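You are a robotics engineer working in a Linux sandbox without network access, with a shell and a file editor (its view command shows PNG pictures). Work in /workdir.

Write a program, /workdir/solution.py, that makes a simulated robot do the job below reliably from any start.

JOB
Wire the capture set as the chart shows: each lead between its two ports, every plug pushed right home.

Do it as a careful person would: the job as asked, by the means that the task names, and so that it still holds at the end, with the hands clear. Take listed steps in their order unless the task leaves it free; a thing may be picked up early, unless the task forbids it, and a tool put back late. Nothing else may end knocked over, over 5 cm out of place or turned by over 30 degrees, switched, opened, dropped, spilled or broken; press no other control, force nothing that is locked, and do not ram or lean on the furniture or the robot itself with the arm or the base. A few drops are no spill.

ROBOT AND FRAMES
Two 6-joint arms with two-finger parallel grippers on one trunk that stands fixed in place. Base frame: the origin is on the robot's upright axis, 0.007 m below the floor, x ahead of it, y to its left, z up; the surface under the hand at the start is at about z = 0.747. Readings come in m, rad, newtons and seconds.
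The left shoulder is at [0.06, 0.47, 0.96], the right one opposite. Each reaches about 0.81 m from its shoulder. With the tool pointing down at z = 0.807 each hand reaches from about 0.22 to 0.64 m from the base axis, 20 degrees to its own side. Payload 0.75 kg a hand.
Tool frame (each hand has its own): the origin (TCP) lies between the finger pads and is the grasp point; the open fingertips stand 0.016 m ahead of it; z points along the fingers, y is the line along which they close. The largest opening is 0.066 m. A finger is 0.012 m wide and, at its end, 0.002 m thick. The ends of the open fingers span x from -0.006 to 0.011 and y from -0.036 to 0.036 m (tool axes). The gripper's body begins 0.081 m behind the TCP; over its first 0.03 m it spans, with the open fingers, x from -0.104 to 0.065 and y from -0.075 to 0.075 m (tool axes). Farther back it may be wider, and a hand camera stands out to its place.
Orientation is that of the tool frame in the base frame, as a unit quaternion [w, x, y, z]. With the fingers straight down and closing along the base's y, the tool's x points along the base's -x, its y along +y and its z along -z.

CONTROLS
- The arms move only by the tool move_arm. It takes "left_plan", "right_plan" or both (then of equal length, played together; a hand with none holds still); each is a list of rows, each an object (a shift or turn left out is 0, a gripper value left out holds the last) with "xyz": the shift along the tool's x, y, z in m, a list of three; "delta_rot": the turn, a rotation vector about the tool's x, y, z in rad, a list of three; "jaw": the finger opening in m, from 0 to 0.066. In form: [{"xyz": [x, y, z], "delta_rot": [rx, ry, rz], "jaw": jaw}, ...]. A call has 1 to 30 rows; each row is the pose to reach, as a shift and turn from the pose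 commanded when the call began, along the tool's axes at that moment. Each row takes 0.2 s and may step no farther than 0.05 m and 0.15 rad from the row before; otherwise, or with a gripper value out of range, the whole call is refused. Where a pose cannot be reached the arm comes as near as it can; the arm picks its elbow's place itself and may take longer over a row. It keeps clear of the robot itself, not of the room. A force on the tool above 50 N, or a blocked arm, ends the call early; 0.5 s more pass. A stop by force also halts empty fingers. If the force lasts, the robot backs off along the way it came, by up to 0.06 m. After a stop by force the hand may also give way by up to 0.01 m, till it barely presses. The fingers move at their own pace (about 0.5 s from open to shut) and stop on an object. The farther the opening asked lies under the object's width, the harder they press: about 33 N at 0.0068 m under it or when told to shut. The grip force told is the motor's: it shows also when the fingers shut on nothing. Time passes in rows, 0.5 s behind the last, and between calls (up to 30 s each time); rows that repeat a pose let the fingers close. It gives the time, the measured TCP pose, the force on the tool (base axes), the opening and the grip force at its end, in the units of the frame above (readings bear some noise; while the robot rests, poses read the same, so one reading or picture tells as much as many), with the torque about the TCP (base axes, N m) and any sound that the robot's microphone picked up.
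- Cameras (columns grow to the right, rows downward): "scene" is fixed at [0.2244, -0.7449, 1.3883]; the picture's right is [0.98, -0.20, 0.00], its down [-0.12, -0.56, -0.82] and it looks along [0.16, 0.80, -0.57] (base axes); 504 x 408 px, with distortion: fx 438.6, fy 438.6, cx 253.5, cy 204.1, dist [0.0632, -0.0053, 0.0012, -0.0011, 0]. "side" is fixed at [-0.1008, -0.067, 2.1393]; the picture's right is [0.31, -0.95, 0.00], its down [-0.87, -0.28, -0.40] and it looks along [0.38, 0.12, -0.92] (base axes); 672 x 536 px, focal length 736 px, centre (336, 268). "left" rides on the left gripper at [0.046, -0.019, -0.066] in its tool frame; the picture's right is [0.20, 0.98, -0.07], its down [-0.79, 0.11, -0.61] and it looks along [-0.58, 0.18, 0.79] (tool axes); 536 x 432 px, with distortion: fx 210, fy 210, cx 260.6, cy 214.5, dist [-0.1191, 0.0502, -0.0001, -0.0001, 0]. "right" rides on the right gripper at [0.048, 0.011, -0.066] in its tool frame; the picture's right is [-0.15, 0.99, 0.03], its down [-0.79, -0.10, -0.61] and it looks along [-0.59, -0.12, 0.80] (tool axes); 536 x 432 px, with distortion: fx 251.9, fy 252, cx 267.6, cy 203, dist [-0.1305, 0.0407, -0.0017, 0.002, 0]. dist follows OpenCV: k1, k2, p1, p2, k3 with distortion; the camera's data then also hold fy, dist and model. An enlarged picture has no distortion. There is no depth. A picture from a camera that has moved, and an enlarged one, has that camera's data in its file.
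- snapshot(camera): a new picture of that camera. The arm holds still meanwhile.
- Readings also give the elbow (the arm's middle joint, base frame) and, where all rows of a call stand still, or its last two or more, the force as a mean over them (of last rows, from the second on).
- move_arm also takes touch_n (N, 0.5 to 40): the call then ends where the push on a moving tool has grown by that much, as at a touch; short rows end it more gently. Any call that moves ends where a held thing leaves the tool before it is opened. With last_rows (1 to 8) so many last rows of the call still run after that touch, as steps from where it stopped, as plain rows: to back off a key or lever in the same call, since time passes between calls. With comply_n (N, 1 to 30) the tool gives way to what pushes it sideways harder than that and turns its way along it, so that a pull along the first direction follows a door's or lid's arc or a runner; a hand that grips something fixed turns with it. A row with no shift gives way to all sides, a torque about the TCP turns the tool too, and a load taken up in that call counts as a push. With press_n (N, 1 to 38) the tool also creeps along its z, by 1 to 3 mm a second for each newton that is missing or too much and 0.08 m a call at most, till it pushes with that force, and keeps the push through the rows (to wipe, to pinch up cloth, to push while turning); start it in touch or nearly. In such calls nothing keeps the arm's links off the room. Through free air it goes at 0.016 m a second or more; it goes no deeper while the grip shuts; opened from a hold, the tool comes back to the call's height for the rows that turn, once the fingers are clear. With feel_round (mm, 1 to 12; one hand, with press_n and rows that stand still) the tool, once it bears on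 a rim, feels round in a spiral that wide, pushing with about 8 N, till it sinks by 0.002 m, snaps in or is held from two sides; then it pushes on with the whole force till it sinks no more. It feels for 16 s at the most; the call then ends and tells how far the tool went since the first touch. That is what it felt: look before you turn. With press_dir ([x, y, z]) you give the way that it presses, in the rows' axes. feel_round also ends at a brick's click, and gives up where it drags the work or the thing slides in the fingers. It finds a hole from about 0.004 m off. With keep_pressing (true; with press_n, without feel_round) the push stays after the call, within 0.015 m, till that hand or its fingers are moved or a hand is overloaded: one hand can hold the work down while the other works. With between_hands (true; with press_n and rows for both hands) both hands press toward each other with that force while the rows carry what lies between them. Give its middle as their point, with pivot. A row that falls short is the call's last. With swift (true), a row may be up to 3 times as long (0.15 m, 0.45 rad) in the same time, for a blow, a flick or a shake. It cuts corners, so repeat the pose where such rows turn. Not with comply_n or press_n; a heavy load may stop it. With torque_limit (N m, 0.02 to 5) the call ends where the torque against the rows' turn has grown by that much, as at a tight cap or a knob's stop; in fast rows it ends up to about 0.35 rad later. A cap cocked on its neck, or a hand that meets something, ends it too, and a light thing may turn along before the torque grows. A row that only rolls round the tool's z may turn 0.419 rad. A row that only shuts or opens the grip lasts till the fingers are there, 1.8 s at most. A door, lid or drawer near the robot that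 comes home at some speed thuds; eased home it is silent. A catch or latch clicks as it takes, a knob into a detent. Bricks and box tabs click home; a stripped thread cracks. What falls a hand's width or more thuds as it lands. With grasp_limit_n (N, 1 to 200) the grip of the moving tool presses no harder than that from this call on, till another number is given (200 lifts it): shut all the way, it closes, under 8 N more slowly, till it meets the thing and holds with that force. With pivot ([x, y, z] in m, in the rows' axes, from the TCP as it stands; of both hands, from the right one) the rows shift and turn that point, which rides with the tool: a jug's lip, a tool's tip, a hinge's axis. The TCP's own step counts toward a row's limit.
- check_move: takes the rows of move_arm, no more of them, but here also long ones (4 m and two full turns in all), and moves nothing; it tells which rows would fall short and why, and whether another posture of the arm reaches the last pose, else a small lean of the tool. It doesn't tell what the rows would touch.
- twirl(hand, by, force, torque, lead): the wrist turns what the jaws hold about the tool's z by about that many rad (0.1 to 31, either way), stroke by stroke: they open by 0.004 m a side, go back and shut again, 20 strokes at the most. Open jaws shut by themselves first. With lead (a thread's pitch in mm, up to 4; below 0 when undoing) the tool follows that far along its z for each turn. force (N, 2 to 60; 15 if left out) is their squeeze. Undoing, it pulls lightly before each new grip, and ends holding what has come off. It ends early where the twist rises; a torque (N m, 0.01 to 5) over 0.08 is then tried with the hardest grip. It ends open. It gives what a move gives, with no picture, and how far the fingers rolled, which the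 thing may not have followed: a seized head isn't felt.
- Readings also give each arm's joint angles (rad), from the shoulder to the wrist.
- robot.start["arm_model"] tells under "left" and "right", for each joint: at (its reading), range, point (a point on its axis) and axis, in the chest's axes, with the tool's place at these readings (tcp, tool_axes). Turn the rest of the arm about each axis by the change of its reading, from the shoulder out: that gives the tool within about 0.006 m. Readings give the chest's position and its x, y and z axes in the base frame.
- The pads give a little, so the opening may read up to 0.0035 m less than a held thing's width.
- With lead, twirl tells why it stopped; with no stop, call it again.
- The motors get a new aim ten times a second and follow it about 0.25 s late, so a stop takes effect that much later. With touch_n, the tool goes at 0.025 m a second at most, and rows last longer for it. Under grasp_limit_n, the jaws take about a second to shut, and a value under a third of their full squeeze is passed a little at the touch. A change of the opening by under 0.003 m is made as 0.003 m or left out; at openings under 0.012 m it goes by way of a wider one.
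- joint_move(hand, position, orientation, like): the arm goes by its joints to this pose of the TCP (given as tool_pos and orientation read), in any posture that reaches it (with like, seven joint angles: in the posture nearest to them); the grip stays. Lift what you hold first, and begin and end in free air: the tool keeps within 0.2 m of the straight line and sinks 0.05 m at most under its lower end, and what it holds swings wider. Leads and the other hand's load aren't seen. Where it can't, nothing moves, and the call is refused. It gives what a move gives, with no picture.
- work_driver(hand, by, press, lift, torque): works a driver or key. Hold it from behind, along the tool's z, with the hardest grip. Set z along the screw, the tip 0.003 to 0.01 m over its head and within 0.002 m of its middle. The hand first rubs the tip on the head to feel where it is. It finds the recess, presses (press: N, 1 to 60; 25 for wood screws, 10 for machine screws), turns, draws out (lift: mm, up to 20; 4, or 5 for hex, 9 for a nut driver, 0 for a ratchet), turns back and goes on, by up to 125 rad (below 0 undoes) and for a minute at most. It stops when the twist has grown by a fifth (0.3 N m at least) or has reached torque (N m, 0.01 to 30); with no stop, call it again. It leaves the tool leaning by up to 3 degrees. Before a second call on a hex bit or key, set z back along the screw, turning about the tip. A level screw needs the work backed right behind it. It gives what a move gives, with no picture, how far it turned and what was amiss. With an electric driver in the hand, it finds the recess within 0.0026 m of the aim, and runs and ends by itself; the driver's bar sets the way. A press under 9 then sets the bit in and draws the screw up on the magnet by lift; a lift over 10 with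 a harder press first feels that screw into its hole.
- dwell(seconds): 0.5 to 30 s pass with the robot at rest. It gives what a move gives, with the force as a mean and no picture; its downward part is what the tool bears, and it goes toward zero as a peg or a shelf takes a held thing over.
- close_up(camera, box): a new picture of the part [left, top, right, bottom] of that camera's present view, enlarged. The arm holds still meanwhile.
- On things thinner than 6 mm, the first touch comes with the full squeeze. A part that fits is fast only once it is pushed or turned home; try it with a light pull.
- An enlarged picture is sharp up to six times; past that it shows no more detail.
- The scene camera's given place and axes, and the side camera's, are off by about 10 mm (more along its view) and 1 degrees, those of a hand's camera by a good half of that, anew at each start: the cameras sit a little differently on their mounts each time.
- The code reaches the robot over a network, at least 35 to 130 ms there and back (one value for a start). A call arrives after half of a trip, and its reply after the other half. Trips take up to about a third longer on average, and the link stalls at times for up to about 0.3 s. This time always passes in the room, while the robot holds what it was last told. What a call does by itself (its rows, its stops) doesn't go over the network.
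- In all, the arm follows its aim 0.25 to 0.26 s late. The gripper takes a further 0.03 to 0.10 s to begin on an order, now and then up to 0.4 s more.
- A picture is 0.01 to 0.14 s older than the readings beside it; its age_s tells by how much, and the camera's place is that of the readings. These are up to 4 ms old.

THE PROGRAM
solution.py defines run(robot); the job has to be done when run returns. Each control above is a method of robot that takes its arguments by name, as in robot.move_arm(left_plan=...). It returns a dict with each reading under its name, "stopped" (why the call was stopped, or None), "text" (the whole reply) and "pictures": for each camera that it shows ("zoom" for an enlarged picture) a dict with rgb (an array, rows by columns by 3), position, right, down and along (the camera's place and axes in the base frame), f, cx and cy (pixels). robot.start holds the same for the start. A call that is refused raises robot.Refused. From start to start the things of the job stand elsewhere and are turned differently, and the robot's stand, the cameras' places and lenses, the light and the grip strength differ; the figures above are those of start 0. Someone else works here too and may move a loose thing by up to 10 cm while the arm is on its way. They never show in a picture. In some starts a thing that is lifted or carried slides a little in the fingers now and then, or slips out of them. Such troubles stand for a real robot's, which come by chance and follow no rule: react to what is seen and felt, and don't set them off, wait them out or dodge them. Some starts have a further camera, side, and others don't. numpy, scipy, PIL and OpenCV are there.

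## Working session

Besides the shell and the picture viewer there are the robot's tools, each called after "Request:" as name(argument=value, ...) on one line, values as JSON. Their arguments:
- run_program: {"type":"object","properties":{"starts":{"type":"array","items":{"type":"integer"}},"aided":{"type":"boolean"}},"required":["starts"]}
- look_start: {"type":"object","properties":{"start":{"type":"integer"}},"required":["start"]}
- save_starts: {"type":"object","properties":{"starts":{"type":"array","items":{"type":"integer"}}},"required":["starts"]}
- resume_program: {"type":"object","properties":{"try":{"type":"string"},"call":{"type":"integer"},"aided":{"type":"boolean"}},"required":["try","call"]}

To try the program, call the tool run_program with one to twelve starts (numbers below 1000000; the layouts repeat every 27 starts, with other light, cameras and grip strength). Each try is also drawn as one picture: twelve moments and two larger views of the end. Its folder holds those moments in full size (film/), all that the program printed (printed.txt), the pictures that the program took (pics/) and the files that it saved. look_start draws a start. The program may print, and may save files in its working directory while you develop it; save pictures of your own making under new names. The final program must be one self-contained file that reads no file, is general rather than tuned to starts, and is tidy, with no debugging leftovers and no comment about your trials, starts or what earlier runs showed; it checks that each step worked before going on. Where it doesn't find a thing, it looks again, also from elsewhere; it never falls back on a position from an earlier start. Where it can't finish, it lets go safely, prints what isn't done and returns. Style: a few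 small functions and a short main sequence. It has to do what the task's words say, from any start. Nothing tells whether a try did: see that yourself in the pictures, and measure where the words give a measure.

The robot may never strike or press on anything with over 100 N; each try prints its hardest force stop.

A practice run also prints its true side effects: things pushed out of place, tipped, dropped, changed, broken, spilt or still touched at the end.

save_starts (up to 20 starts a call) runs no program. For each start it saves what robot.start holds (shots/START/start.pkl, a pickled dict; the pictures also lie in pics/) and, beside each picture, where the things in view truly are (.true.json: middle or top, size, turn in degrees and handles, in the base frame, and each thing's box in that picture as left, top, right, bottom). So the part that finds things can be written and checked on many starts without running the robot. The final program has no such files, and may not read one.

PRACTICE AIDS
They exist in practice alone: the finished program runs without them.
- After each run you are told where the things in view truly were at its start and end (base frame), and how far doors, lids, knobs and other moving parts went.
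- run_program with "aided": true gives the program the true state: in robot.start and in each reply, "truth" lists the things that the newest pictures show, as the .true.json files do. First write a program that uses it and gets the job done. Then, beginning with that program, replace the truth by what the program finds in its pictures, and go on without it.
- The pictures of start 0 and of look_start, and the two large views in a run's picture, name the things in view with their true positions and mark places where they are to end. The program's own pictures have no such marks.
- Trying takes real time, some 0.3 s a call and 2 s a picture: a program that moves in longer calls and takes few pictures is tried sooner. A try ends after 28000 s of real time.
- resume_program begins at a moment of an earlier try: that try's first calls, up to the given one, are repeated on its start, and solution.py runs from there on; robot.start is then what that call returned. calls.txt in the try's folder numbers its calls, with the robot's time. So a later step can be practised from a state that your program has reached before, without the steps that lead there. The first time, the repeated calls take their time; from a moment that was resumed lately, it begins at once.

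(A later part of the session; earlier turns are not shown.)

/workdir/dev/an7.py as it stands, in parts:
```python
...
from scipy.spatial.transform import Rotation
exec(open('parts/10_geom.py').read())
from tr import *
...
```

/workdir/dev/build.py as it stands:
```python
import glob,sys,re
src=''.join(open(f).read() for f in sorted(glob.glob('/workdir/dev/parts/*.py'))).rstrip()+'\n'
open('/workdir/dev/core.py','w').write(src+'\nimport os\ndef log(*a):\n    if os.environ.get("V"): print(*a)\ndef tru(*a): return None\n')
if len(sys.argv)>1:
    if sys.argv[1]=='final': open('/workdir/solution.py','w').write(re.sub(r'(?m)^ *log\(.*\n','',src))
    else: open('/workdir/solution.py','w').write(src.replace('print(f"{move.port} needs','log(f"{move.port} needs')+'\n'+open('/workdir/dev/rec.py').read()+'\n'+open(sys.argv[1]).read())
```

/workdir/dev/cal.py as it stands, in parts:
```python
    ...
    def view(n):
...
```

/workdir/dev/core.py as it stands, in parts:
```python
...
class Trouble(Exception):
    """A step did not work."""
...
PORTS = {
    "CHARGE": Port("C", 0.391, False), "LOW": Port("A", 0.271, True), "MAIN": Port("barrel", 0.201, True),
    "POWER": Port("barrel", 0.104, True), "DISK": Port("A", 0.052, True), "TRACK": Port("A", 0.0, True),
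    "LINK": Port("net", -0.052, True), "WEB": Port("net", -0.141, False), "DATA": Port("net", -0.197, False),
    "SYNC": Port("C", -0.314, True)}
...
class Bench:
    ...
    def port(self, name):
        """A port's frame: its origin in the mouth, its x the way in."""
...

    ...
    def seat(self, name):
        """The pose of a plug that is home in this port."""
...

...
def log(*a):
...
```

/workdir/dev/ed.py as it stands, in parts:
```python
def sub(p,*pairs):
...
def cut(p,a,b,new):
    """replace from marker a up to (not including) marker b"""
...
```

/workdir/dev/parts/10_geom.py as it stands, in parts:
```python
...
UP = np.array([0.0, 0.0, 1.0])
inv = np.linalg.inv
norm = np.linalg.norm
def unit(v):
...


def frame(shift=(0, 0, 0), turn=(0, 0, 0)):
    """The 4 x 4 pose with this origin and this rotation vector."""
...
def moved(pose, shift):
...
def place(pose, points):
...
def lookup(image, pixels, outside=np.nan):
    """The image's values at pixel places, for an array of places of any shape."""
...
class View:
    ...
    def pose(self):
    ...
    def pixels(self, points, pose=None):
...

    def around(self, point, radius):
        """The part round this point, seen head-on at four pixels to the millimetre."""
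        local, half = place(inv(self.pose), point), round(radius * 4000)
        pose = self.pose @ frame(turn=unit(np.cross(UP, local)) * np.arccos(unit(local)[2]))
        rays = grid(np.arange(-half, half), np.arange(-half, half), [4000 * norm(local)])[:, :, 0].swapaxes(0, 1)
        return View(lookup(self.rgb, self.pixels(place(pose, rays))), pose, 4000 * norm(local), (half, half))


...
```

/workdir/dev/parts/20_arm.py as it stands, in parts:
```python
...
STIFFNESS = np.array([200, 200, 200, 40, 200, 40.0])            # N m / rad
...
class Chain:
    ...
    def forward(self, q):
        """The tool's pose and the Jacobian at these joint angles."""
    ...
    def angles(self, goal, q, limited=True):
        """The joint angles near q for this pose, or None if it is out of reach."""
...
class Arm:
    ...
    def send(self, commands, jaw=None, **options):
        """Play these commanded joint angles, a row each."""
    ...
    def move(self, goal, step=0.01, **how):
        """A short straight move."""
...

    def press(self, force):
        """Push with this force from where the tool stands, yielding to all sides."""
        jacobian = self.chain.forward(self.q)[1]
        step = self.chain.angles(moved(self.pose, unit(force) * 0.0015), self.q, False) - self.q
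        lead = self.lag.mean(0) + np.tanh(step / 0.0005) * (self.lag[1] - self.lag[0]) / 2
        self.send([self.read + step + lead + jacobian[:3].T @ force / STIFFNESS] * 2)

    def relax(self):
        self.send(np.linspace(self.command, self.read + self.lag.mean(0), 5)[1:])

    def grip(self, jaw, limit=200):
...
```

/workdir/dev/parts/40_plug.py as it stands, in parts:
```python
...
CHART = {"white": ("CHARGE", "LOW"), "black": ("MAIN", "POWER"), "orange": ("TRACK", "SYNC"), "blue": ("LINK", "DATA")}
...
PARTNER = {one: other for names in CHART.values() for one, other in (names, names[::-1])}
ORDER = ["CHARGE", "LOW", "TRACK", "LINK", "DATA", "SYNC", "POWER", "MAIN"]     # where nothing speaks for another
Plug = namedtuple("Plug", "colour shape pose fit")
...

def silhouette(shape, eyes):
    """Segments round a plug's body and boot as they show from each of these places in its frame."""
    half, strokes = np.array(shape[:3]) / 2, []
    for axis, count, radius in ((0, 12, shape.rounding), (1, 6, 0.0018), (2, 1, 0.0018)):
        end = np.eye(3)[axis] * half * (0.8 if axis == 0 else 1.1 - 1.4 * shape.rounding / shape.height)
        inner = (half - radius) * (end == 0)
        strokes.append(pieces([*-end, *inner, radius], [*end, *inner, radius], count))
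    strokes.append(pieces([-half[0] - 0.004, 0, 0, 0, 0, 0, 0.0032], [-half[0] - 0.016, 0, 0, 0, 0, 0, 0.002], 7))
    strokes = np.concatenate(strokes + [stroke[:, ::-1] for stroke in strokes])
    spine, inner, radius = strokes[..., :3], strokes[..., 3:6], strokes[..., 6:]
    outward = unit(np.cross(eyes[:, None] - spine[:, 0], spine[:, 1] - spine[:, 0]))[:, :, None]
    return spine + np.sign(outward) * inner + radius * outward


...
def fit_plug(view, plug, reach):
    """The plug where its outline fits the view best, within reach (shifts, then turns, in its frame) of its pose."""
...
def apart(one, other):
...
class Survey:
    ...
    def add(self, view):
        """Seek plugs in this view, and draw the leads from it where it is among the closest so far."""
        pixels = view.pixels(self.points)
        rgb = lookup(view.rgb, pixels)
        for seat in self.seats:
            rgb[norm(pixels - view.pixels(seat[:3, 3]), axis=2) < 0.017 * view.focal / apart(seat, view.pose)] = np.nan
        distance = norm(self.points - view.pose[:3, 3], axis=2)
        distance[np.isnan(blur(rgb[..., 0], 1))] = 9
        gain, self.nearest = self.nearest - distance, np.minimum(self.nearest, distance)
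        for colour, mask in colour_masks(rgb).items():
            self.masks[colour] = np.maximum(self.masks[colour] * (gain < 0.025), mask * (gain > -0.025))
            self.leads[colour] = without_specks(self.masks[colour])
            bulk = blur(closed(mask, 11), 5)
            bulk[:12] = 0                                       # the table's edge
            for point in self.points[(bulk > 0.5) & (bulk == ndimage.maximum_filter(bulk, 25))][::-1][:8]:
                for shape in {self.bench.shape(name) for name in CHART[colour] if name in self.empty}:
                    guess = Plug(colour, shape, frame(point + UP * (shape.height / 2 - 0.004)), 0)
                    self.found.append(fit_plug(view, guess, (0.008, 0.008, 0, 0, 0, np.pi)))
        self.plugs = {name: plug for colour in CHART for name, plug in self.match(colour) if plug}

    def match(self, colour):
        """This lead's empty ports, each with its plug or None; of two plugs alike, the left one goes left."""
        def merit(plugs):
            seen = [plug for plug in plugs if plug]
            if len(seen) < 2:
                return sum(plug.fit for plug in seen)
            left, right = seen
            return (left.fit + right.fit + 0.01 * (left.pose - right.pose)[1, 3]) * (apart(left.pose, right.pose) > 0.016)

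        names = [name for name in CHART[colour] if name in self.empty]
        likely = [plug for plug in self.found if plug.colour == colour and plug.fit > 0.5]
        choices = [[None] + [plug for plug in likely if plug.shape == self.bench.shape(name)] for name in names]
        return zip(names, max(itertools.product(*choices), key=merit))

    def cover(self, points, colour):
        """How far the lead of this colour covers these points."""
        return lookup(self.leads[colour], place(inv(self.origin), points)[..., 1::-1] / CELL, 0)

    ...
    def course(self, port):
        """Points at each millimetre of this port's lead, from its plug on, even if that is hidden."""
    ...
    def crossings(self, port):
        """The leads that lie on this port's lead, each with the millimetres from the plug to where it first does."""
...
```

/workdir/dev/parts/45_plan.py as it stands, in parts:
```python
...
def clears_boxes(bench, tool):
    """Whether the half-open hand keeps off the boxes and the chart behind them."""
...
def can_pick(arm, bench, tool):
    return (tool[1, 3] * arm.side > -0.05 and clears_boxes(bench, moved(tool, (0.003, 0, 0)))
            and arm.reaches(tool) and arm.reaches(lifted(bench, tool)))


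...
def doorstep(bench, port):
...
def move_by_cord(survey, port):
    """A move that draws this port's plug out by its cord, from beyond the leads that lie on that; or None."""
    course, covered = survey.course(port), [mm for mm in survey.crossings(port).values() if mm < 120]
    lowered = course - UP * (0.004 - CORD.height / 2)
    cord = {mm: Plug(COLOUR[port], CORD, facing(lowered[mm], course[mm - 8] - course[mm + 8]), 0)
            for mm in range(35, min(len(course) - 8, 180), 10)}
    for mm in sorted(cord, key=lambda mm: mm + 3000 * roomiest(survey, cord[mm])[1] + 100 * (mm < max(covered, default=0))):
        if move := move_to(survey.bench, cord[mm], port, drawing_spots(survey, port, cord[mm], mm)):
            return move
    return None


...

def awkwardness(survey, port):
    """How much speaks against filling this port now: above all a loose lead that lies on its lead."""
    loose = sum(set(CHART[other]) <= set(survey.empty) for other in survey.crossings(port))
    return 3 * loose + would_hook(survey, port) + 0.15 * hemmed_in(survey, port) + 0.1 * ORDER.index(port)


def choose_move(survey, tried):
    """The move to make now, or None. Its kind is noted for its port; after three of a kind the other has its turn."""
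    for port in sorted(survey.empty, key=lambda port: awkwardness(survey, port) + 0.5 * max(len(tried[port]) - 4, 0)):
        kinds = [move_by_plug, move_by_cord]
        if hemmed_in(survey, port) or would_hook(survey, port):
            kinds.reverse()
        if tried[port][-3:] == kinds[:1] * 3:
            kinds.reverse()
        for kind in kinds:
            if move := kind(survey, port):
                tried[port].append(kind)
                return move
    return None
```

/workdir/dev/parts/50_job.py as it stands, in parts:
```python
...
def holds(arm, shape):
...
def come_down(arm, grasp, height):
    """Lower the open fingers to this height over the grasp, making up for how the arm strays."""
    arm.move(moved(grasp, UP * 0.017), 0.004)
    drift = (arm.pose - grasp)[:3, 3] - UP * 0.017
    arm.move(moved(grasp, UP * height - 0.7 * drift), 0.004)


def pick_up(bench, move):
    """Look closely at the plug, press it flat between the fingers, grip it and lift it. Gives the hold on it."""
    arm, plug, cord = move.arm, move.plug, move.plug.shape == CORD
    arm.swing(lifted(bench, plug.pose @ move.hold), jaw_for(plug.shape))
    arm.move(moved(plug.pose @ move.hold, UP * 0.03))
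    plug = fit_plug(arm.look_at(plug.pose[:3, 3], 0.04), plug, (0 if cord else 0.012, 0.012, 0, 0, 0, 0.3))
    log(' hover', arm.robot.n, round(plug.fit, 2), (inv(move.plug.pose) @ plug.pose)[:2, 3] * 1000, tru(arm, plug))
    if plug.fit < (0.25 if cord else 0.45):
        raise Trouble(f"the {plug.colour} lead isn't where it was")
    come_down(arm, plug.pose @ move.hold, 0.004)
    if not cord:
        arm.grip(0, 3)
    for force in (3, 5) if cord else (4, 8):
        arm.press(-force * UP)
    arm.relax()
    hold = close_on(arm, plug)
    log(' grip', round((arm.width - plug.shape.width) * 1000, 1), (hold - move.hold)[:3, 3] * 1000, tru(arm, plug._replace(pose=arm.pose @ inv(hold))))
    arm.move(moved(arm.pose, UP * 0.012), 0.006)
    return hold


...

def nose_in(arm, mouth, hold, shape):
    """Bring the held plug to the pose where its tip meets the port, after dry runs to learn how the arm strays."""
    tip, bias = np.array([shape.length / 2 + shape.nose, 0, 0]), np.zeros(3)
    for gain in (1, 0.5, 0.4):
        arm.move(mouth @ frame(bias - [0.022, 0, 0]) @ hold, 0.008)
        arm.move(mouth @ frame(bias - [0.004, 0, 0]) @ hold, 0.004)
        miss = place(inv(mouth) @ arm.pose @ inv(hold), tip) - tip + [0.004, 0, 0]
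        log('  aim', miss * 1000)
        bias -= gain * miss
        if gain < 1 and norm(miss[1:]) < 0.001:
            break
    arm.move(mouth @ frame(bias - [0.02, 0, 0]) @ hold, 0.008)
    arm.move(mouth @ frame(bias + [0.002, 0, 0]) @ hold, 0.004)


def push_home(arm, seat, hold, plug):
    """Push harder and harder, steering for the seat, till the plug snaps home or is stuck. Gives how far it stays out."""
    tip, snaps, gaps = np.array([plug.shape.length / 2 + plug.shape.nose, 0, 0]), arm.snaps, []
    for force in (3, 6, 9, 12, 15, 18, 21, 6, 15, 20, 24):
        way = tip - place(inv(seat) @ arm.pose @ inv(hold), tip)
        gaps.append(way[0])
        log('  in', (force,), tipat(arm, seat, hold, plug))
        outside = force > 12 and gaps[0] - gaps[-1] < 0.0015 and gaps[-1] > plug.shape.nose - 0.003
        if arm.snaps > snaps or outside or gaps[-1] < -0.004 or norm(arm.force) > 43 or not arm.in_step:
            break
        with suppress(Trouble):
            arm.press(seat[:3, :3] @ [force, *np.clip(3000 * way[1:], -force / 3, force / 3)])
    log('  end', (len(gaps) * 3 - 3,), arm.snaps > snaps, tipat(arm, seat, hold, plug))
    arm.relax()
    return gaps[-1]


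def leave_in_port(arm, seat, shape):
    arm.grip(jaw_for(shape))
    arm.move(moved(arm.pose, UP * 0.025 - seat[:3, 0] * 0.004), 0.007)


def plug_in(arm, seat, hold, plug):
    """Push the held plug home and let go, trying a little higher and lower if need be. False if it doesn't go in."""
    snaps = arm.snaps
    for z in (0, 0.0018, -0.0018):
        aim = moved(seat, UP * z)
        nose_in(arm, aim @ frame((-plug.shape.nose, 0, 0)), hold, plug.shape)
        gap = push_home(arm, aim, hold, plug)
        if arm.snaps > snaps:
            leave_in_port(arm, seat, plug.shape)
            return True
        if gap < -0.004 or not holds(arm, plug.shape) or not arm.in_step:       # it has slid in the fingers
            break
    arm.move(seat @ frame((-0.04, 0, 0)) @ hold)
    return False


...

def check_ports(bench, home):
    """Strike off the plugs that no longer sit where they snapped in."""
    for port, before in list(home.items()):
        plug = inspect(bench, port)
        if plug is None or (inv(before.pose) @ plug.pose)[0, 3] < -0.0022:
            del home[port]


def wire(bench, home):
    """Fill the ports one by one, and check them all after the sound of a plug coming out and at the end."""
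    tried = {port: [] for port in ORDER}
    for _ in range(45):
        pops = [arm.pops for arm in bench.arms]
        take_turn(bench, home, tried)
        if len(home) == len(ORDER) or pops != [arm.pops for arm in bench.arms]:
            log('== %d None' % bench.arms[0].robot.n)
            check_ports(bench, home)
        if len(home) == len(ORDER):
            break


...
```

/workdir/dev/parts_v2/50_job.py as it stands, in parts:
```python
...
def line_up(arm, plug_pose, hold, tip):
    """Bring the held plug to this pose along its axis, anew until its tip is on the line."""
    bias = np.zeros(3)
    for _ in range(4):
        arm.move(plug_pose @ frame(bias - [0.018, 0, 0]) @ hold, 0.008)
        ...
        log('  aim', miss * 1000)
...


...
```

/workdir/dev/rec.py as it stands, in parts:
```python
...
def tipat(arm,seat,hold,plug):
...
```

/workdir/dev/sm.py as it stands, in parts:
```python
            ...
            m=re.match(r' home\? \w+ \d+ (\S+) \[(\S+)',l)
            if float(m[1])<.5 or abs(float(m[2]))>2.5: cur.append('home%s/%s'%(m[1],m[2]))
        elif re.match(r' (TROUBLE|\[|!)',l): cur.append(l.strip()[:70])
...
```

```bash
cd /workdir/dev && python3 - <<'E'
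from ed import *
cut('parts/20_arm.py','    def press(','    def relax(','''    def press(self, force, wiggle=False):
        """Push with this force from where the tool stands, yielding to all sides; a wiggle swings a level push round."""
        jacobian = self.chain.forward(self.q)[1]
        step = self.chain.angles(moved(self.pose, unit(force) * 0.0015), self.q, False) - self.q
        lead = self.lag.mean(0) + np.tanh(step / 0.0005) * (self.lag[1] - self.lag[0]) / 2
        round_about = [force + 0.5 * np.cos(angle) * np.cross(force, UP * self.side) + 0.37 * np.sin(angle) * norm(force) * UP
                       for angle in np.arange(8) * np.pi / 4]
        forces = [*round_about, force] if wiggle else [force] * 2
        self.send([self.read + step + lead + jacobian[:3].T @ push / STIFFNESS for push in forces])

''')
sub('parts/40_plug.py','"CHARGE", "LOW", "TRACK", "LINK", "DATA", "SYNC", "POWER", "MAIN"]','"CHARGE", "TRACK", "LOW", "POWER", "MAIN", "LINK", "DATA", "SYNC"]',
'''            rgb[norm(pixels - view.pixels(seat[:3, 3]), axis=2) < 0.017 * view.focal / apart(seat, view.pose)] = np.nan''',
'''            rgb[view.off_line(self.points, seat[:3, 3]) < 0.017] = np.nan''',
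'''        pixels = view.pixels(self.points)
        rgb = lookup(view.rgb, pixels)
''','''        rgb = lookup(view.rgb, view.pixels(self.points))
''',
'''            bulk[:12] = 0                                       # the table's edge
            for point in self.points[(bulk > 0.5) & (bulk == ndimage.maximum_filter(bulk, 25))][::-1][:8]:
                for shape in {self.bench.shape(name) for name in CHART[colour] if name in self.empty}:
                    guess = Plug(colour, shape, frame(point + UP * (shape.height / 2 - 0.004)), 0)
                    self.found.append(fit_plug(view, guess, (0.008, 0.008, 0, 0, 0, np.pi)))
        self.plugs = {name: plug for colour in CHART for name, plug in self.match(colour) if plug}
''','''            peaks = (bulk > 0.5) & (bulk == ndimage.maximum_filter(bulk, 25))
            for point in self.points[-8:12:-1][peaks[-8:12:-1]][:8]:            # not at the boxes' feet or the table's edge
                self.seek(view, colour, point)
        self.plugs = {name: plug for colour in CHART for name, plug in self.match(colour) if plug}

    def seek(self, view, colour, point):
        """Note the loose plugs that may lie near this point; one that shows in front of its port is not among them."""
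        ports = CHART[colour]
        for shape in {self.bench.shape(name) for name in ports if name in self.empty}:
            guess = Plug(colour, shape, frame(point + UP * (shape.height / 2 - 0.004)), 0)
            plug = fit_plug(view, guess, (0.008, 0.008, 0, 0, 0, np.pi))
            if plug.fit > 0.5 and all(view.off_line(plug.pose[:3, 3], self.bench.seat(name)[:3, 3]) > 0.024 for name in ports):
                self.found.append(plug)
''')
cut('parts/40_plug.py','    def match(','    def cover(','''    def match(self, colour):
        """This lead's empty ports, each with its plug or None; of two plugs alike, the one at its left end goes left."""
        def merit(plugs):
            seen = [(name, plug) for name, plug in zip(names, plugs) if plug]
            if len(seen) == 2 and apart(plugs[0].pose, plugs[1].pose) < 0.016:
                return 0
            return sum(plug.fit + 0.01 * side_of(name) * (plug.pose[1, 3] - middle) for name, plug in seen)

        names = [name for name in CHART[colour] if name in self.empty]
        middle = np.average(self.points[..., 1], weights=self.leads[colour] + 1e-9)
        choices = [[None] + [plug for plug in self.found if plug[:2] == (colour, self.bench.shape(name))] for name in names]
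        return zip(names, max(itertools.product(*choices), key=merit))

''')
sub('parts/40_plug.py','def silhouette(','''def side_of(port):
    """1 for the left one of a lead's two ports, -1 for the right one."""
    return np.sign(PORTS[port].along - PORTS[PARTNER[port]].along)


def silhouette(''')
sub('parts/10_geom.py','    def around(','''    def off_line(self, points, other):
        """How far the lines of sight to these points pass from the other point."""
        return norm(np.cross(unit(points - self.pose[:3, 3]), other - self.pose[:3, 3]), axis=-1)

    def around(''')
sub('parts/45_plan.py','moved(tool, (0.003, 0, 0))','moved(tool, (0.005, 0, 0))',
'''            for mm in range(35, min(len(course) - 8, 180), 10)}
''','''            for mm in range(35, min(len(course) - 8, 180), 10)
            if all(norm(course[mm] - seat[:3, 3]) > 0.05 for seat in survey.seats)}
''')
cut('parts/45_plan.py','def awkwardness(','def choose_move','''def awkwardness(survey, port):
    """How much speaks against filling this port now: the plug would pass its lead's other end, or a loose lead lies on it."""
    other_end = survey.course(PARTNER[port])[:1] if PARTNER[port] in survey.empty else []
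    passes = any(side_of(port) * (doorstep(survey.bench, port) - end)[1] < 0.02 for end in other_end)
    under_loose = any(set(CHART[other]) <= set(survey.empty) for other in survey.crossings(port))
    return ORDER.index(port) + 20 * passes + 1.5 * under_loose


''')
sub('parts/45_plan.py','+ 0.5 * max(len(tried[port]) - 4, 0)','+ 3 * max(len(tried[port]) - 5, 0)')
sub('parts/50_job.py','(0 if cord else 0.012, 0.012, 0, 0, 0, 0.3))','(*((0, 0.007) if cord else (0.012, 0.012)), 0, 0, 0, 0.3))',
'''    if plug.fit < (0.25 if cord else 0.45):''','''    if plug.fit < (0.25 if cord else 0.45) or not clears_boxes(bench, plug.pose @ move.hold):''',
'''    come_down(arm, plug.pose @ move.hold, 0.004)
    if not cord:
        arm.grip(0, 3)
    for force in (3, 5) if cord else (4, 8):
''','''    come_down(arm, plug.pose @ move.hold, -0.004 if cord else 0.004)
    for force in () if cord else (4, 8):
''',
'''    """Lower the open fingers to this height over the grasp, making up for how the arm strays."""''','''    """Lower the fingers to this height over the grasp, making up for how the arm strays, and close them lightly."""''',
'''    arm.move(moved(grasp, UP * height - 0.7 * drift), 0.004)
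''','''    arm.move(moved(grasp, UP * height - 0.7 * drift), 0.004)
    arm.grip(0, 3)
''',
'''        bias -= gain * miss
''','''        if norm(miss) > 0.01:
            raise Trouble("the lead holds the plug back")
        bias -= gain * miss
''',
'def check_ports(bench, home):','def check_ports(bench, home, play):','[0, 3] < -0.0022:','[0, 3] < -play:',
'''        if len(home) == len(ORDER) or pops != [arm.pops for arm in bench.arms]:
''','''        popped = pops != [arm.pops for arm in bench.arms]
        if popped or len(home) == len(ORDER):
''','            check_ports(bench, home)','            check_ports(bench, home, 0.0025 if popped else 0.004)',
'''            return True
        if gap < -0.004 or not holds(arm, plug.shape) or not arm.in_step:       # it has slid in the fingers
''','''            return True
        ease_out(arm, aim, hold, plug)
        if gap < -0.004 or not holds(arm, plug.shape) or not arm.in_step:       # it has slid in the fingers
''')
cut('parts/50_job.py','def push_home(','def leave_in_port','''def push_home(arm, seat, hold, plug):
    """Wiggle and push harder and harder, till the plug snaps home or is stuck. Gives how far it stays out."""
    snaps, gaps = arm.snaps, []
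    for force in (3, 6, 9, 12, 15, 18, 21, 21, 24):
        way = way_to(seat, arm.pose @ inv(hold), plug.shape)
        gaps.append(way[0])
        log('  in', (force,), tipat(arm, seat, hold, plug))
        outside = force > 12 and gaps[0] - gaps[-1] < 0.0015 and gaps[-1] > plug.shape.nose - 0.003
        if arm.snaps > snaps or outside or gaps[-1] < -0.005 or norm(arm.force) > 40 or not arm.in_step:
            break
        with suppress(Trouble):
            arm.press(seat[:3, :3] @ [force, *np.clip(3000 * way[1:], -force / 3, force / 3)], wiggle=True)
    log('  end', (len(gaps) * 3 - 3,), arm.snaps > snaps, tipat(arm, seat, hold, plug))
    with suppress(Trouble):
        arm.relax()
    return gaps[-1]


def ease_out(arm, seat, hold, plug):
    """Wiggle a plug that is stuck halfway back out of its port."""
    for force in range(5, 15):
        if way_to(seat, arm.pose @ inv(hold), plug.shape)[0] < plug.shape.nose:
            arm.press(-force * seat[:3, 0], wiggle=True)


''')
sub('parts/50_job.py','def nose_in(','''def way_to(goal, pose, shape):
    """The way of a plug's tip from this pose to the goal, in the goal's axes."""
    tip = np.array([shape.length / 2 + shape.nose, 0, 0])
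    return tip - place(inv(goal) @ pose, tip)


def nose_in(''','''    tip, bias = np.array([shape.length / 2 + shape.nose, 0, 0]), np.zeros(3)
''','''    bias = np.zeros(3)
''','miss = place(inv(mouth) @ arm.pose @ inv(hold), tip) - tip + [0.004, 0, 0]','miss = [0.004, 0, 0] - way_to(mouth, arm.pose @ inv(hold), shape)',
'if gap < -0.004 or not holds','if gap < -0.005 or not holds')
E
python3 build.py none.py && python3 an19.py 020 0:405 3:318 17:135 22:398 7:143 11:212 | cut -c1-180; cat ../runs/02[0-2]*/log.txt | grep "  aim" | python3 -c "
import sys,numpy as np
a=np.array([list(map(float,l.split('[')[1].strip(' ]\n').split())) for l in sys.stdin]); print(len(a),np.sort(np.linalg.norm(a,axis=1))[-20:].round(1))"
```

```text
0:405 ('POWER', 'left') 1.5 0.2 PO3.0 L370 MA4.0 L125
3:318 ('POWER', 'left') 1.4 0.4 PO3.0 L335 MA4.0 L95
17:135 ('CHARGE', 'left') 3.1 0.3 CH1.5 L167<bla98 LO22.0 L103 PO4.5 L405<whi137 MA25.5 L405<whi247 LI5.0 L171 DA26.0 L97 SY7.0 L491
22:398 ('MAIN', 'left') 1.5 0.3 MA4.0 L365<whi16 SY7.0 L137
7:143 ('TRACK', 'right') 3.7 0.3 TR1.0 L510 LO3.5 L389<bla82 PO3.0 L155 MA24.0 L113<whi20 LI6.5 L193<ora143 DA6.0 L142 SY7.0 L512
11:212 ('CHARGE', 'left') 4.2 0.4 CH0.0 L184 TR1.0 L164 LO22.0 L157 PO3.0 L74 MA4.0 L90 LI6.5 L413<ora92 DA7.5 L412<ora299 SY7.0 L134
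545 [ 3.2  3.3  3.3  3.4  3.5  3.5  3.7  3.8  3.8  3.8  4.4  4.6  6.2 11.
 11.4 13.  15.1 16.9 18.4 21.7]
```

Request:
run_program(starts=[0,3,11,2,5,6,8,9,10,14], aided=true)

```text
start 0: the program ran to its end; ended at 869 s after 436 calls; force stops 0; side effects: none; picture: runs/023_start0/film.png
truly, at the start (base frame, m): black lead middle [0.34, 0.405, 0.749]; black plug middle [0.444, 0.443, 0.753], turned -99.0 degrees; black plug middle [0.426, 0.335, 0.753], turned -99.0 degrees; white lead middle [0.298, 0.177, 0.748]; white plug middle [0.396, 0.231, 0.751], turned -92.0 degrees; white plug middle [0.391, 0.112, 0.752], turned -94.0 degrees; orange lead middle [0.301, 0.094, 0.749]; orange plug middle [0.422, 0.194, 0.752], turned -93.0 degrees; orange plug middle [0.398, -0.024, 0.751], turned -96.0 degrees; blue lead middle [0.355, -0.248, 0.749]; blue plug middle [0.464, -0.209, 0.753], turned -101.0 degrees; blue plug middle [0.44, -0.327, 0.753], turned -101.0 degrees; wiring chart middle [0.737, 0.354, 0.915], turned -89.0 degrees
truly, at the end (base frame, m): black lead middle [0.43, 0.188, 0.762]; black plug middle [0.522, 0.234, 0.779], turned -89.0 degrees; black plug middle [0.525, 0.137, 0.778], turned -89.0 degrees; white lead middle [0.451, 0.32, 0.771]; white plug middle [0.521, 0.424, 0.777], turned -87.0 degrees; white plug middle [0.52, 0.304, 0.778], turned -87.0 degrees; orange lead middle [0.44, -0.125, 0.764]; orange plug middle [0.526, 0.033, 0.778], turned -88.0 degrees; orange plug middle [0.534, -0.28, 0.777], turned -92.0 degrees; blue lead middle [0.436, -0.095, 0.761]; blue plug middle [0.53, -0.019, 0.778], turned -88.0 degrees; blue plug middle [0.533, -0.164, 0.778], turned -88.0 degrees
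All leads are plugged in.

start 3: the program ran to its end; ended at 818 s after 410 calls; force stops 0; side effects: none; picture: runs/023_start3/film.png
truly, at the start (base frame, m): black lead middle [0.238, 0.259, 0.736]; black plug middle [0.345, 0.288, 0.74], turned -104.0 degrees; black plug middle [0.318, 0.182, 0.74], turned -104.0 degrees; white lead middle [0.32, 0.034, 0.736]; white plug middle [0.383, 0.123, 0.738], turned -71.0 degrees; white plug middle [0.436, 0.014, 0.739], turned -68.0 degrees; orange lead middle [0.256, -0.049, 0.737]; orange plug middle [0.373, 0.053, 0.739], turned -94.0 degrees; orange plug middle [0.356, -0.166, 0.738], turned -94.0 degrees; blue lead middle [0.309, -0.304, 0.737]; blue plug middle [0.415, -0.256, 0.74], turned -97.0 degrees; blue plug middle [0.401, -0.375, 0.74], turned -97.0 degrees; tea tray leaflet middle [0.676, -0.17, 0.864], turned 86.0 degrees
truly, at the end (base frame, m): black lead middle [0.374, 0.145, 0.75]; black plug middle [0.471, 0.197, 0.766], turned -91.0 degrees; black plug middle [0.466, 0.1, 0.766], turned -92.0 degrees; white lead middle [0.382, 0.331, 0.749]; white plug middle [0.479, 0.387, 0.764], turned -91.0 degrees; white plug middle [0.473, 0.267, 0.766], turned -92.0 degrees; orange lead middle [0.366, -0.154, 0.747]; orange plug middle [0.462, -0.005, 0.765], turned -88.0 degrees; orange plug middle [0.452, -0.316, 0.765], turned -95.0 degrees; blue lead middle [0.374, -0.156, 0.75]; blue plug middle [0.464, -0.056, 0.766], turned -90.0 degrees; blue plug middle [0.458, -0.201, 0.766], turned -90.0 degrees
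All leads are plugged in.

start 11: the program ran to its end; ended at 1088 s after 544 calls; force stops 2, the hardest at 50 N; side effects: none; picture: runs/023_start11/film.png
truly, at the start (base frame, m): black lead middle [0.289, 0.245, 0.744]; black plug middle [0.393, 0.286, 0.75], turned -97.0 degrees; black plug middle [0.374, 0.175, 0.751], turned -100.0 degrees; white lead middle [0.379, 0.206, 0.747]; white plug middle [0.487, 0.238, 0.749], turned -106.0 degrees; white plug middle [0.455, 0.122, 0.749], turned -106.0 degrees; orange lead middle [0.361, -0.031, 0.748]; orange plug middle [0.501, 0.031, 0.749], turned -113.0 degrees; orange plug middle [0.417, -0.185, 0.749], turned -119.0 degrees; blue lead middle [0.364, -0.224, 0.747]; blue plug middle [0.421, -0.12, 0.751], turned -57.0 degrees; blue plug middle [0.48, -0.23, 0.751], turned -62.0 degrees
truly, at the end (base frame, m): black lead middle [0.449, 0.15, 0.762]; black plug middle [0.545, 0.202, 0.778], turned -91.0 degrees; black plug middle [0.542, 0.105, 0.777], turned -91.0 degrees; white lead middle [0.457, 0.321, 0.768]; white plug middle [0.551, 0.392, 0.775], turned -91.0 degrees; white plug middle [0.547, 0.272, 0.776], turned -91.0 degrees; orange lead middle [0.447, -0.157, 0.763]; orange plug middle [0.54, 0.0, 0.776], turned -88.0 degrees; orange plug middle [0.535, -0.313, 0.776], turned -91.0 degrees; blue lead middle [0.445, -0.124, 0.759]; blue plug middle [0.542, -0.051, 0.776], turned -91.0 degrees; blue plug middle [0.539, -0.196, 0.776], turned -90.0 degrees
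All leads are plugged in.

start 2: the program ran to its end; ended at 1054 s after 517 calls; force stops 1, the hardest at 50 N; side effects: none; picture: runs/023_start2/film.png
truly, at the start (base frame, m): black lead middle [0.302, 0.327, 0.747]; black plug middle [0.391, 0.391, 0.751], turned -84.0 degrees; black plug middle [0.402, 0.282, 0.751], turned -84.0 degrees; white lead middle [0.351, 0.224, 0.747]; white plug middle [0.468, 0.245, 0.749], turned -117.0 degrees; white plug middle [0.414, 0.138, 0.75], turned -117.0 degrees; orange lead middle [0.279, -0.039, 0.747]; orange plug middle [0.401, 0.056, 0.75], turned -97.0 degrees; orange plug middle [0.372, -0.162, 0.749], turned -97.0 degrees; blue lead middle [0.253, -0.224, 0.748]; blue plug middle [0.368, -0.212, 0.752], turned -115.0 degrees; blue plug middle [0.317, -0.321, 0.752], turned -115.0 degrees; tea tray leaflet middle [0.683, -0.212, 0.877], turned 84.0 degrees; wiring chart middle [0.732, 0.298, 0.9], turned -95.0 degrees
truly, at the end (base frame, m): black lead middle [0.403, 0.152, 0.761]; black plug middle [0.502, 0.19, 0.778], turned -97.0 degrees; black plug middle [0.492, 0.094, 0.777], turned -97.0 degrees; white lead middle [0.424, 0.318, 0.761]; white plug middle [0.526, 0.378, 0.775], turned -96.0 degrees; white plug middle [0.51, 0.26, 0.777], turned -96.0 degrees; orange lead middle [0.375, -0.154, 0.761]; orange plug middle [0.48, -0.01, 0.777], turned -94.0 degrees; orange plug middle [0.449, -0.322, 0.776], turned -96.0 degrees; blue lead middle [0.375, -0.137, 0.76]; blue plug middle [0.478, -0.062, 0.777], turned -95.0 degrees; blue plug middle [0.462, -0.206, 0.777], turned -96.0 degrees
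All leads are plugged in.

start 5: the program ran to its end; ended at 1143 s after 550 calls; force stops 1, the hardest at 50 N; side effects: none; picture: runs/023_start5/film.png
truly, at the start (base frame, m): black lead middle [0.314, 0.259, 0.741]; black plug middle [0.384, 0.345, 0.745], turned -69.0 degrees; black plug middle [0.423, 0.242, 0.745], turned -69.0 degrees; white lead middle [0.347, 0.098, 0.742]; white plug middle [0.409, 0.195, 0.743], turned -66.0 degrees; white plug middle [0.46, 0.08, 0.744], turned -65.0 degrees; orange lead middle [0.338, 0.007, 0.742]; orange plug middle [0.445, 0.124, 0.744], turned -89.0 degrees; orange plug middle [0.446, -0.097, 0.743], turned -85.0 degrees; blue lead middle [0.335, -0.066, 0.741]; blue plug middle [0.452, -0.058, 0.745], turned -117.0 degrees; blue plug middle [0.394, -0.163, 0.745], turned -114.0 degrees; tea tray leaflet middle [0.726, -0.144, 0.867], turned 85.0 degrees
truly, at the end (base frame, m): black lead middle [0.437, 0.214, 0.755]; black plug middle [0.536, 0.254, 0.772], turned -95.0 degrees; black plug middle [0.526, 0.158, 0.77], turned -96.0 degrees; white lead middle [0.451, 0.391, 0.755]; white plug middle [0.552, 0.445, 0.77], turned -100.0 degrees; white plug middle [0.54, 0.324, 0.771], turned -95.0 degrees; orange lead middle [0.415, -0.095, 0.757]; orange plug middle [0.519, 0.053, 0.771], turned -95.0 degrees; orange plug middle [0.492, -0.259, 0.77], turned -95.0 degrees; blue lead middle [0.415, -0.065, 0.753]; blue plug middle [0.516, 0.001, 0.771], turned -93.0 degrees; blue plug middle [0.505, -0.143, 0.771], turned -95.0 degrees
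All leads are plugged in.

start 6: the program ran to its end; ended at 1867 s after 870 calls; force stops 5, the hardest at 50 N; side effects: none; picture: runs/023_start6/film.png
truly, at the start (base frame, m): black lead middle [0.394, 0.429, 0.739]; black plug middle [0.501, 0.402, 0.743], turned -134.0 degrees; black plug middle [0.424, 0.323, 0.743], turned -134.0 degrees; white lead middle [0.306, 0.208, 0.739]; white plug middle [0.416, 0.237, 0.741], turned -107.0 degrees; white plug middle [0.381, 0.122, 0.742], turned -107.0 degrees; orange lead middle [0.319, -0.013, 0.74]; orange plug middle [0.455, 0.062, 0.742], turned -107.0 degrees; orange plug middle [0.392, -0.149, 0.741], turned -107.0 degrees; blue lead middle [0.306, -0.102, 0.739]; blue plug middle [0.421, -0.098, 0.743], turned -119.0 degrees; blue plug middle [0.363, -0.203, 0.743], turned -119.0 degrees; wiring chart middle [0.742, 0.3, 0.897], turned -97.0 degrees
truly, at the end (base frame, m): black lead middle [0.41, 0.184, 0.753]; black plug middle [0.506, 0.21, 0.77], turned -96.0 degrees; black plug middle [0.494, 0.114, 0.769], turned -97.0 degrees; white lead middle [0.44, 0.312, 0.759]; white plug middle [0.53, 0.399, 0.768], turned -95.0 degrees; white plug middle [0.515, 0.28, 0.769], turned -96.0 degrees; orange lead middle [0.373, -0.132, 0.755]; orange plug middle [0.481, 0.011, 0.769], turned -97.0 degrees; orange plug middle [0.446, -0.3, 0.768], turned -100.0 degrees; blue lead middle [0.375, -0.103, 0.751]; blue plug middle [0.478, -0.042, 0.769], turned -94.0 degrees; blue plug middle [0.462, -0.185, 0.769], turned -96.0 degrees
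All leads are plugged in.

start 8: the program ran to its end; ended at 867 s after 425 calls; force stops 0; side effects: none; picture: runs/023_start8/film.png
truly, at the start (base frame, m): black lead middle [0.286, 0.339, 0.752]; black plug middle [0.35, 0.43, 0.755], turned -65.0 degrees; black plug middle [0.396, 0.33, 0.755], turned -65.0 degrees; white lead middle [0.378, 0.047, 0.752]; white plug middle [0.466, 0.115, 0.754], turned -86.0 degrees; white plug middle [0.482, -0.004, 0.754], turned -84.0 degrees; orange lead middle [0.328, -0.03, 0.753]; orange plug middle [0.458, 0.052, 0.754], turned -104.0 degrees; orange plug middle [0.41, -0.158, 0.754], turned -99.0 degrees; blue lead middle [0.384, -0.139, 0.753]; blue plug middle [0.483, -0.078, 0.756], turned -89.0 degrees; blue plug middle [0.484, -0.198, 0.756], turned -89.0 degrees; wiring chart middle [0.709, 0.334, 0.916], turned -88.0 degrees; tea tray leaflet middle [0.736, -0.16, 0.887], turned 92.0 degrees
truly, at the end (base frame, m): black lead middle [0.405, 0.158, 0.766]; black plug middle [0.497, 0.211, 0.782], turned -89.0 degrees; black plug middle [0.502, 0.113, 0.781], turned -88.0 degrees; white lead middle [0.398, 0.336, 0.765]; white plug middle [0.49, 0.4, 0.78], turned -88.0 degrees; white plug middle [0.495, 0.28, 0.781], turned -88.0 degrees; orange lead middle [0.422, -0.148, 0.763]; orange plug middle [0.506, 0.009, 0.781], turned -87.0 degrees; orange plug middle [0.518, -0.304, 0.781], turned -88.0 degrees; blue lead middle [0.426, -0.145, 0.765]; blue plug middle [0.511, -0.043, 0.781], turned -86.0 degrees; blue plug middle [0.516, -0.188, 0.781], turned -85.0 degrees
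All leads are plugged in.

start 9: the program ran to its end; ended at 928 s after 468 calls; force stops 0; side effects: none; picture: runs/023_start9/film.png
truly, at the start (base frame, m): black lead middle [0.268, 0.368, 0.743]; black plug middle [0.339, 0.453, 0.747], turned -70.0 degrees; black plug middle [0.377, 0.349, 0.747], turned -70.0 degrees; white lead middle [0.255, 0.247, 0.743]; white plug middle [0.367, 0.265, 0.745], turned -112.0 degrees; white plug middle [0.321, 0.154, 0.746], turned -112.0 degrees; orange lead middle [0.288, 0.008, 0.743]; orange plug middle [0.395, 0.121, 0.746], turned -89.0 degrees; orange plug middle [0.399, -0.099, 0.745], turned -89.0 degrees; blue lead middle [0.258, -0.27, 0.743]; blue plug middle [0.327, -0.177, 0.747], turned -67.0 degrees; blue plug middle [0.373, -0.287, 0.747], turned -67.0 degrees; wiring chart middle [0.664, 0.352, 0.911], turned -89.0 degrees
truly, at the end (base frame, m): black lead middle [0.357, 0.186, 0.756]; black plug middle [0.451, 0.232, 0.773], turned -89.0 degrees; black plug middle [0.452, 0.135, 0.772], turned -89.0 degrees; white lead middle [0.352, 0.361, 0.756]; white plug middle [0.446, 0.422, 0.772], turned -89.0 degrees; white plug middle [0.448, 0.302, 0.773], turned -90.0 degrees; orange lead middle [0.368, -0.128, 0.756]; orange plug middle [0.455, 0.03, 0.772], turned -87.0 degrees; orange plug middle [0.464, -0.283, 0.772], turned -89.0 degrees; blue lead middle [0.365, -0.097, 0.756]; blue plug middle [0.459, -0.021, 0.773], turned -88.0 degrees; blue plug middle [0.462, -0.166, 0.773], turned -89.0 degrees
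All leads are plugged in.

start 10: the program ran to its end; ended at 859 s after 434 calls; force stops 0; side effects: none; picture: runs/023_start10/film.png
truly, at the start (base frame, m): black lead middle [0.356, 0.466, 0.747]; black plug middle [0.466, 0.476, 0.751], turned -115.0 degrees; black plug middle [0.42, 0.376, 0.751], turned -115.0 degrees; white lead middle [0.363, 0.148, 0.747]; white plug middle [0.462, 0.201, 0.749], turned -91.0 degrees; white plug middle [0.458, 0.082, 0.75], turned -98.0 degrees; orange lead middle [0.346, 0.044, 0.748]; orange plug middle [0.477, 0.127, 0.75], turned -103.0 degrees; orange plug middle [0.429, -0.087, 0.749], turned -103.0 degrees; blue lead middle [0.337, -0.252, 0.747]; blue plug middle [0.417, -0.168, 0.751], turned -74.0 degrees; blue plug middle [0.449, -0.284, 0.751], turned -74.0 degrees
truly, at the end (base frame, m): black lead middle [0.432, 0.214, 0.761]; black plug middle [0.522, 0.27, 0.777], turned -85.0 degrees; black plug middle [0.531, 0.174, 0.777], turned -86.0 degrees; white lead middle [0.417, 0.39, 0.761]; white plug middle [0.507, 0.46, 0.776], turned -85.0 degrees; white plug middle [0.516, 0.34, 0.777], turned -85.0 degrees; orange lead middle [0.464, -0.078, 0.757]; orange plug middle [0.539, 0.07, 0.776], turned -84.0 degrees; orange plug middle [0.566, -0.242, 0.778], turned -87.0 degrees; blue lead middle [0.501, -0.116, 0.771]; blue plug middle [0.546, 0.018, 0.777], turned -83.0 degrees; blue plug middle [0.558, -0.127, 0.777], turned -83.0 degrees
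All leads are plugged in.

start 14: the program ran to its end; ended at 1056 s after 516 calls; force stops 0; side effects: none; picture: runs/023_start14/film.png
truly, at the start (base frame, m): black lead middle [0.345, 0.414, 0.736]; black plug middle [0.452, 0.438, 0.739], turned -107.0 degrees; black plug middle [0.42, 0.333, 0.739], turned -107.0 degrees; white lead middle [0.276, 0.141, 0.735]; white plug middle [0.345, 0.23, 0.738], turned -70.0 degrees; white plug middle [0.387, 0.118, 0.738], turned -70.0 degrees; orange lead middle [0.37, -0.074, 0.736]; orange plug middle [0.472, 0.044, 0.738], turned -86.0 degrees; orange plug middle [0.485, -0.176, 0.738], turned -86.0 degrees; blue lead middle [0.295, -0.216, 0.736]; blue plug middle [0.41, -0.207, 0.74], turned -117.0 degrees; blue plug middle [0.357, -0.314, 0.74], turned -117.0 degrees; wiring chart middle [0.713, 0.348, 0.904], turned -89.0 degrees
truly, at the end (base frame, m): black lead middle [0.406, 0.179, 0.75]; black plug middle [0.499, 0.228, 0.766], turned -89.0 degrees; black plug middle [0.501, 0.131, 0.765], turned -89.0 degrees; white lead middle [0.403, 0.356, 0.751]; white plug middle [0.497, 0.418, 0.763], turned -88.0 degrees; white plug middle [0.498, 0.298, 0.765], turned -88.0 degrees; orange lead middle [0.419, -0.134, 0.752]; orange plug middle [0.503, 0.027, 0.765], turned -87.0 degrees; orange plug middle [0.513, -0.286, 0.764], turned -89.0 degrees; blue lead middle [0.413, -0.101, 0.748]; blue plug middle [0.507, -0.025, 0.765], turned -88.0 degrees; blue plug middle [0.511, -0.169, 0.765], turned -89.0 degrees
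All leads are plugged in.
```

```bash
cd /workdir/dev && sed -i 's/or abs(float(m\[2\]))>2.5/or abs(float(m[2]))>4/' sm.py && python3 sm.py 023 | cut -c1-200 | head -90
```

```text
# 023_start0
CH+9 TR+24 LO+12 
  207 POWER L 15 [368 343] -12 DRAW[-24 -125] lay
  226 POWER L 15 [510 75] -58 DRAW[-75 94] TROUBLE the black lead isn't where it was 229
PO+15 MA+12 LI+15 DA+12 SY+6 
  410 None
# 023_start2
CH+9 TR+12 LO+12 
  208 POWER L 15 [371 278] 9 DRAW[-12 -122] lay
PO+15 MA+12 LI+15 
  336 DATA R 20 [338 -288] -75 -12@-13.5t-1 [380] ['stopped in row 4 (right hand): the force on the tool passed it -24@-3.5t-1 lay
  398 DATA R 20 [416 -197] -18 -12@-14.1t-1 -12@-13.8t0 +21@-0.5
SY+12 
  491 None
# 023_start3
TR+6 CH+6 LO+9 PO+15 
  235 MAIN L 15 [319 290] -2 DRAW[-24 -40 ] lay
MA+9 LI+9 DA+9 SY+12 
  384 None
# 023_start5
CH+15 TR+24 
  176 LOW L 20 [440 190] -68 -24@2.t-6 -24@9.3t-6 lay
LO+12 PO+24 MA+21 LI+15 
  386 DATA R 20 [394 -167] -39 [414] ['stopped in row 4 (right hand): the force on the tool passed it -24@-1.9t0 lay
  435 DATA R 20 [443 -146] -14 -24@-1.7t0 +18@0.
SY+9 
  524 None
# 023_start6
CH+9 
  132 TRACK L 20 [462 69] -16 -15@-3.2t-1 [173] ['stopped in row 4 (left hand): the force on the tool passed its -21@-1.8t-2 lay
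  197 TRACK L 15 [367 48] -21 DRAW[-52 -62 ] lay
  215 TRACK L 20 [378 8] 10 [243] ['stopped in row 4 (left hand): the force on the tool passed its -21@-3.t-2 lay
  259 TRACK L 15 [366 34] -6 DRAW[-53 -58] lay
  277 TRACK L 20 [369 2] 17 [302] ['stopped in row 4 (left hand): the force on the tool passed its -18@-4.3t-3 lay
  324 TRACK L 15 [376 33] -13 DRAW[-43 -59] lay
LO+12 
  378 POWER L 15 [364 385] -40 DRAW[45 53] lay
  396 POWER L 15 [408 427] -78 DRAW[-84 50] lay
PO+15 
  451 TRACK L 20 [381 -12] 4 [479] ['stopped in row 3 (left hand): the force on the tool passed its -21@-3.t-2 lay
MA+15 
  540 LINK R 20 [439 -93] -26 -24@-2.8t0 -21@-6.1t0 +12@-1.9
  621 TRACK L 15 [369 30] -8 DRAW[9 90] lay
SY+6 
  674 DATA R 20 [375 -196] -40 -24@-5.3t0 -24@-7.6t-2 -12@-16.t-1 lay
  754 DATA R 20 [411 -173 ] -23 -21@-5.4t0 +15@-1.6
  808 TRACK L 20 [420 41] 42 [836] ['heard: snap', 'stopped in row 4 (left hand): the force on the  +21@-1.8
  844 None
# 023_start8
CH+9 TR+15 LO+12 
  209 POWER L 15 [345 305] 28 DRAW[-24 -124] lay
PO+15 MA+15 LI+12 DA+12 SY+9 
  399 None
# 023_start9
CH+6 
  139 TRACK L 20 [403 117] 2 -24@-4.t0 +21@-1.6
LO+12 
  238 POWER L 15 [303 318 ] 17 DRAW[-36 -123] lay
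PO+12 
  290 MAIN L 15 [290 323] 91 DRAW[66 -108] lay
MA+12 LI+12 DA+9 SY+9 
  442 None
# 023_start10
CH+6 TR+9 PO+9 LO+6 MA+9 
  266 LINK R 15 [421 -167] 16 STAGE[4 198] lay
LI+9 DA+9 
  356 SYNC R 20 [435 -86] -2 c01 TROUBLE the lead holds the plug back 371
SY+6 
  408 None
# 023_start11
  99 TRACK L 30 [502 39] -21 [123] ['stopped in row 4 (left hand): the force on the tool passed its -15@1.1t5 lay home0.77/-7.5
TR+21 
  181 CHARGE L 20 [486 244] -14 lay
CH+9 PO+21 
  273 LOW L 20 [454 140] -64 [301] ['stopped in row 6 (left hand): the force on the tool passed its -24@-1.2t-6 lay
LO+12 MA+21 LI+15 DA+24 
  471 SYNC R 15 [390 -157] -8 DRAW[-63 -52] lay
SY+9 
  518 None
# 023_start14
CH+9 TR+18 LO+15 
  213 POWER L 10 [339 358] -23 DRAW[-3 44] lay
  231 POWER L 10 [349 394] -39 DRAW[-51 -111] lay
  250 POWER L 15 [331 301] 25 DRAW[18 -127] lay
PO+15 MA+15 
  344 LINK R 20 [412 -206] -26 -24@0.4t0 +12@2.2
DA+18 
  442 SYNC R 15 [415 -179] 9 DRAW[-55 -56] lay
SY+12 
  490 None
```

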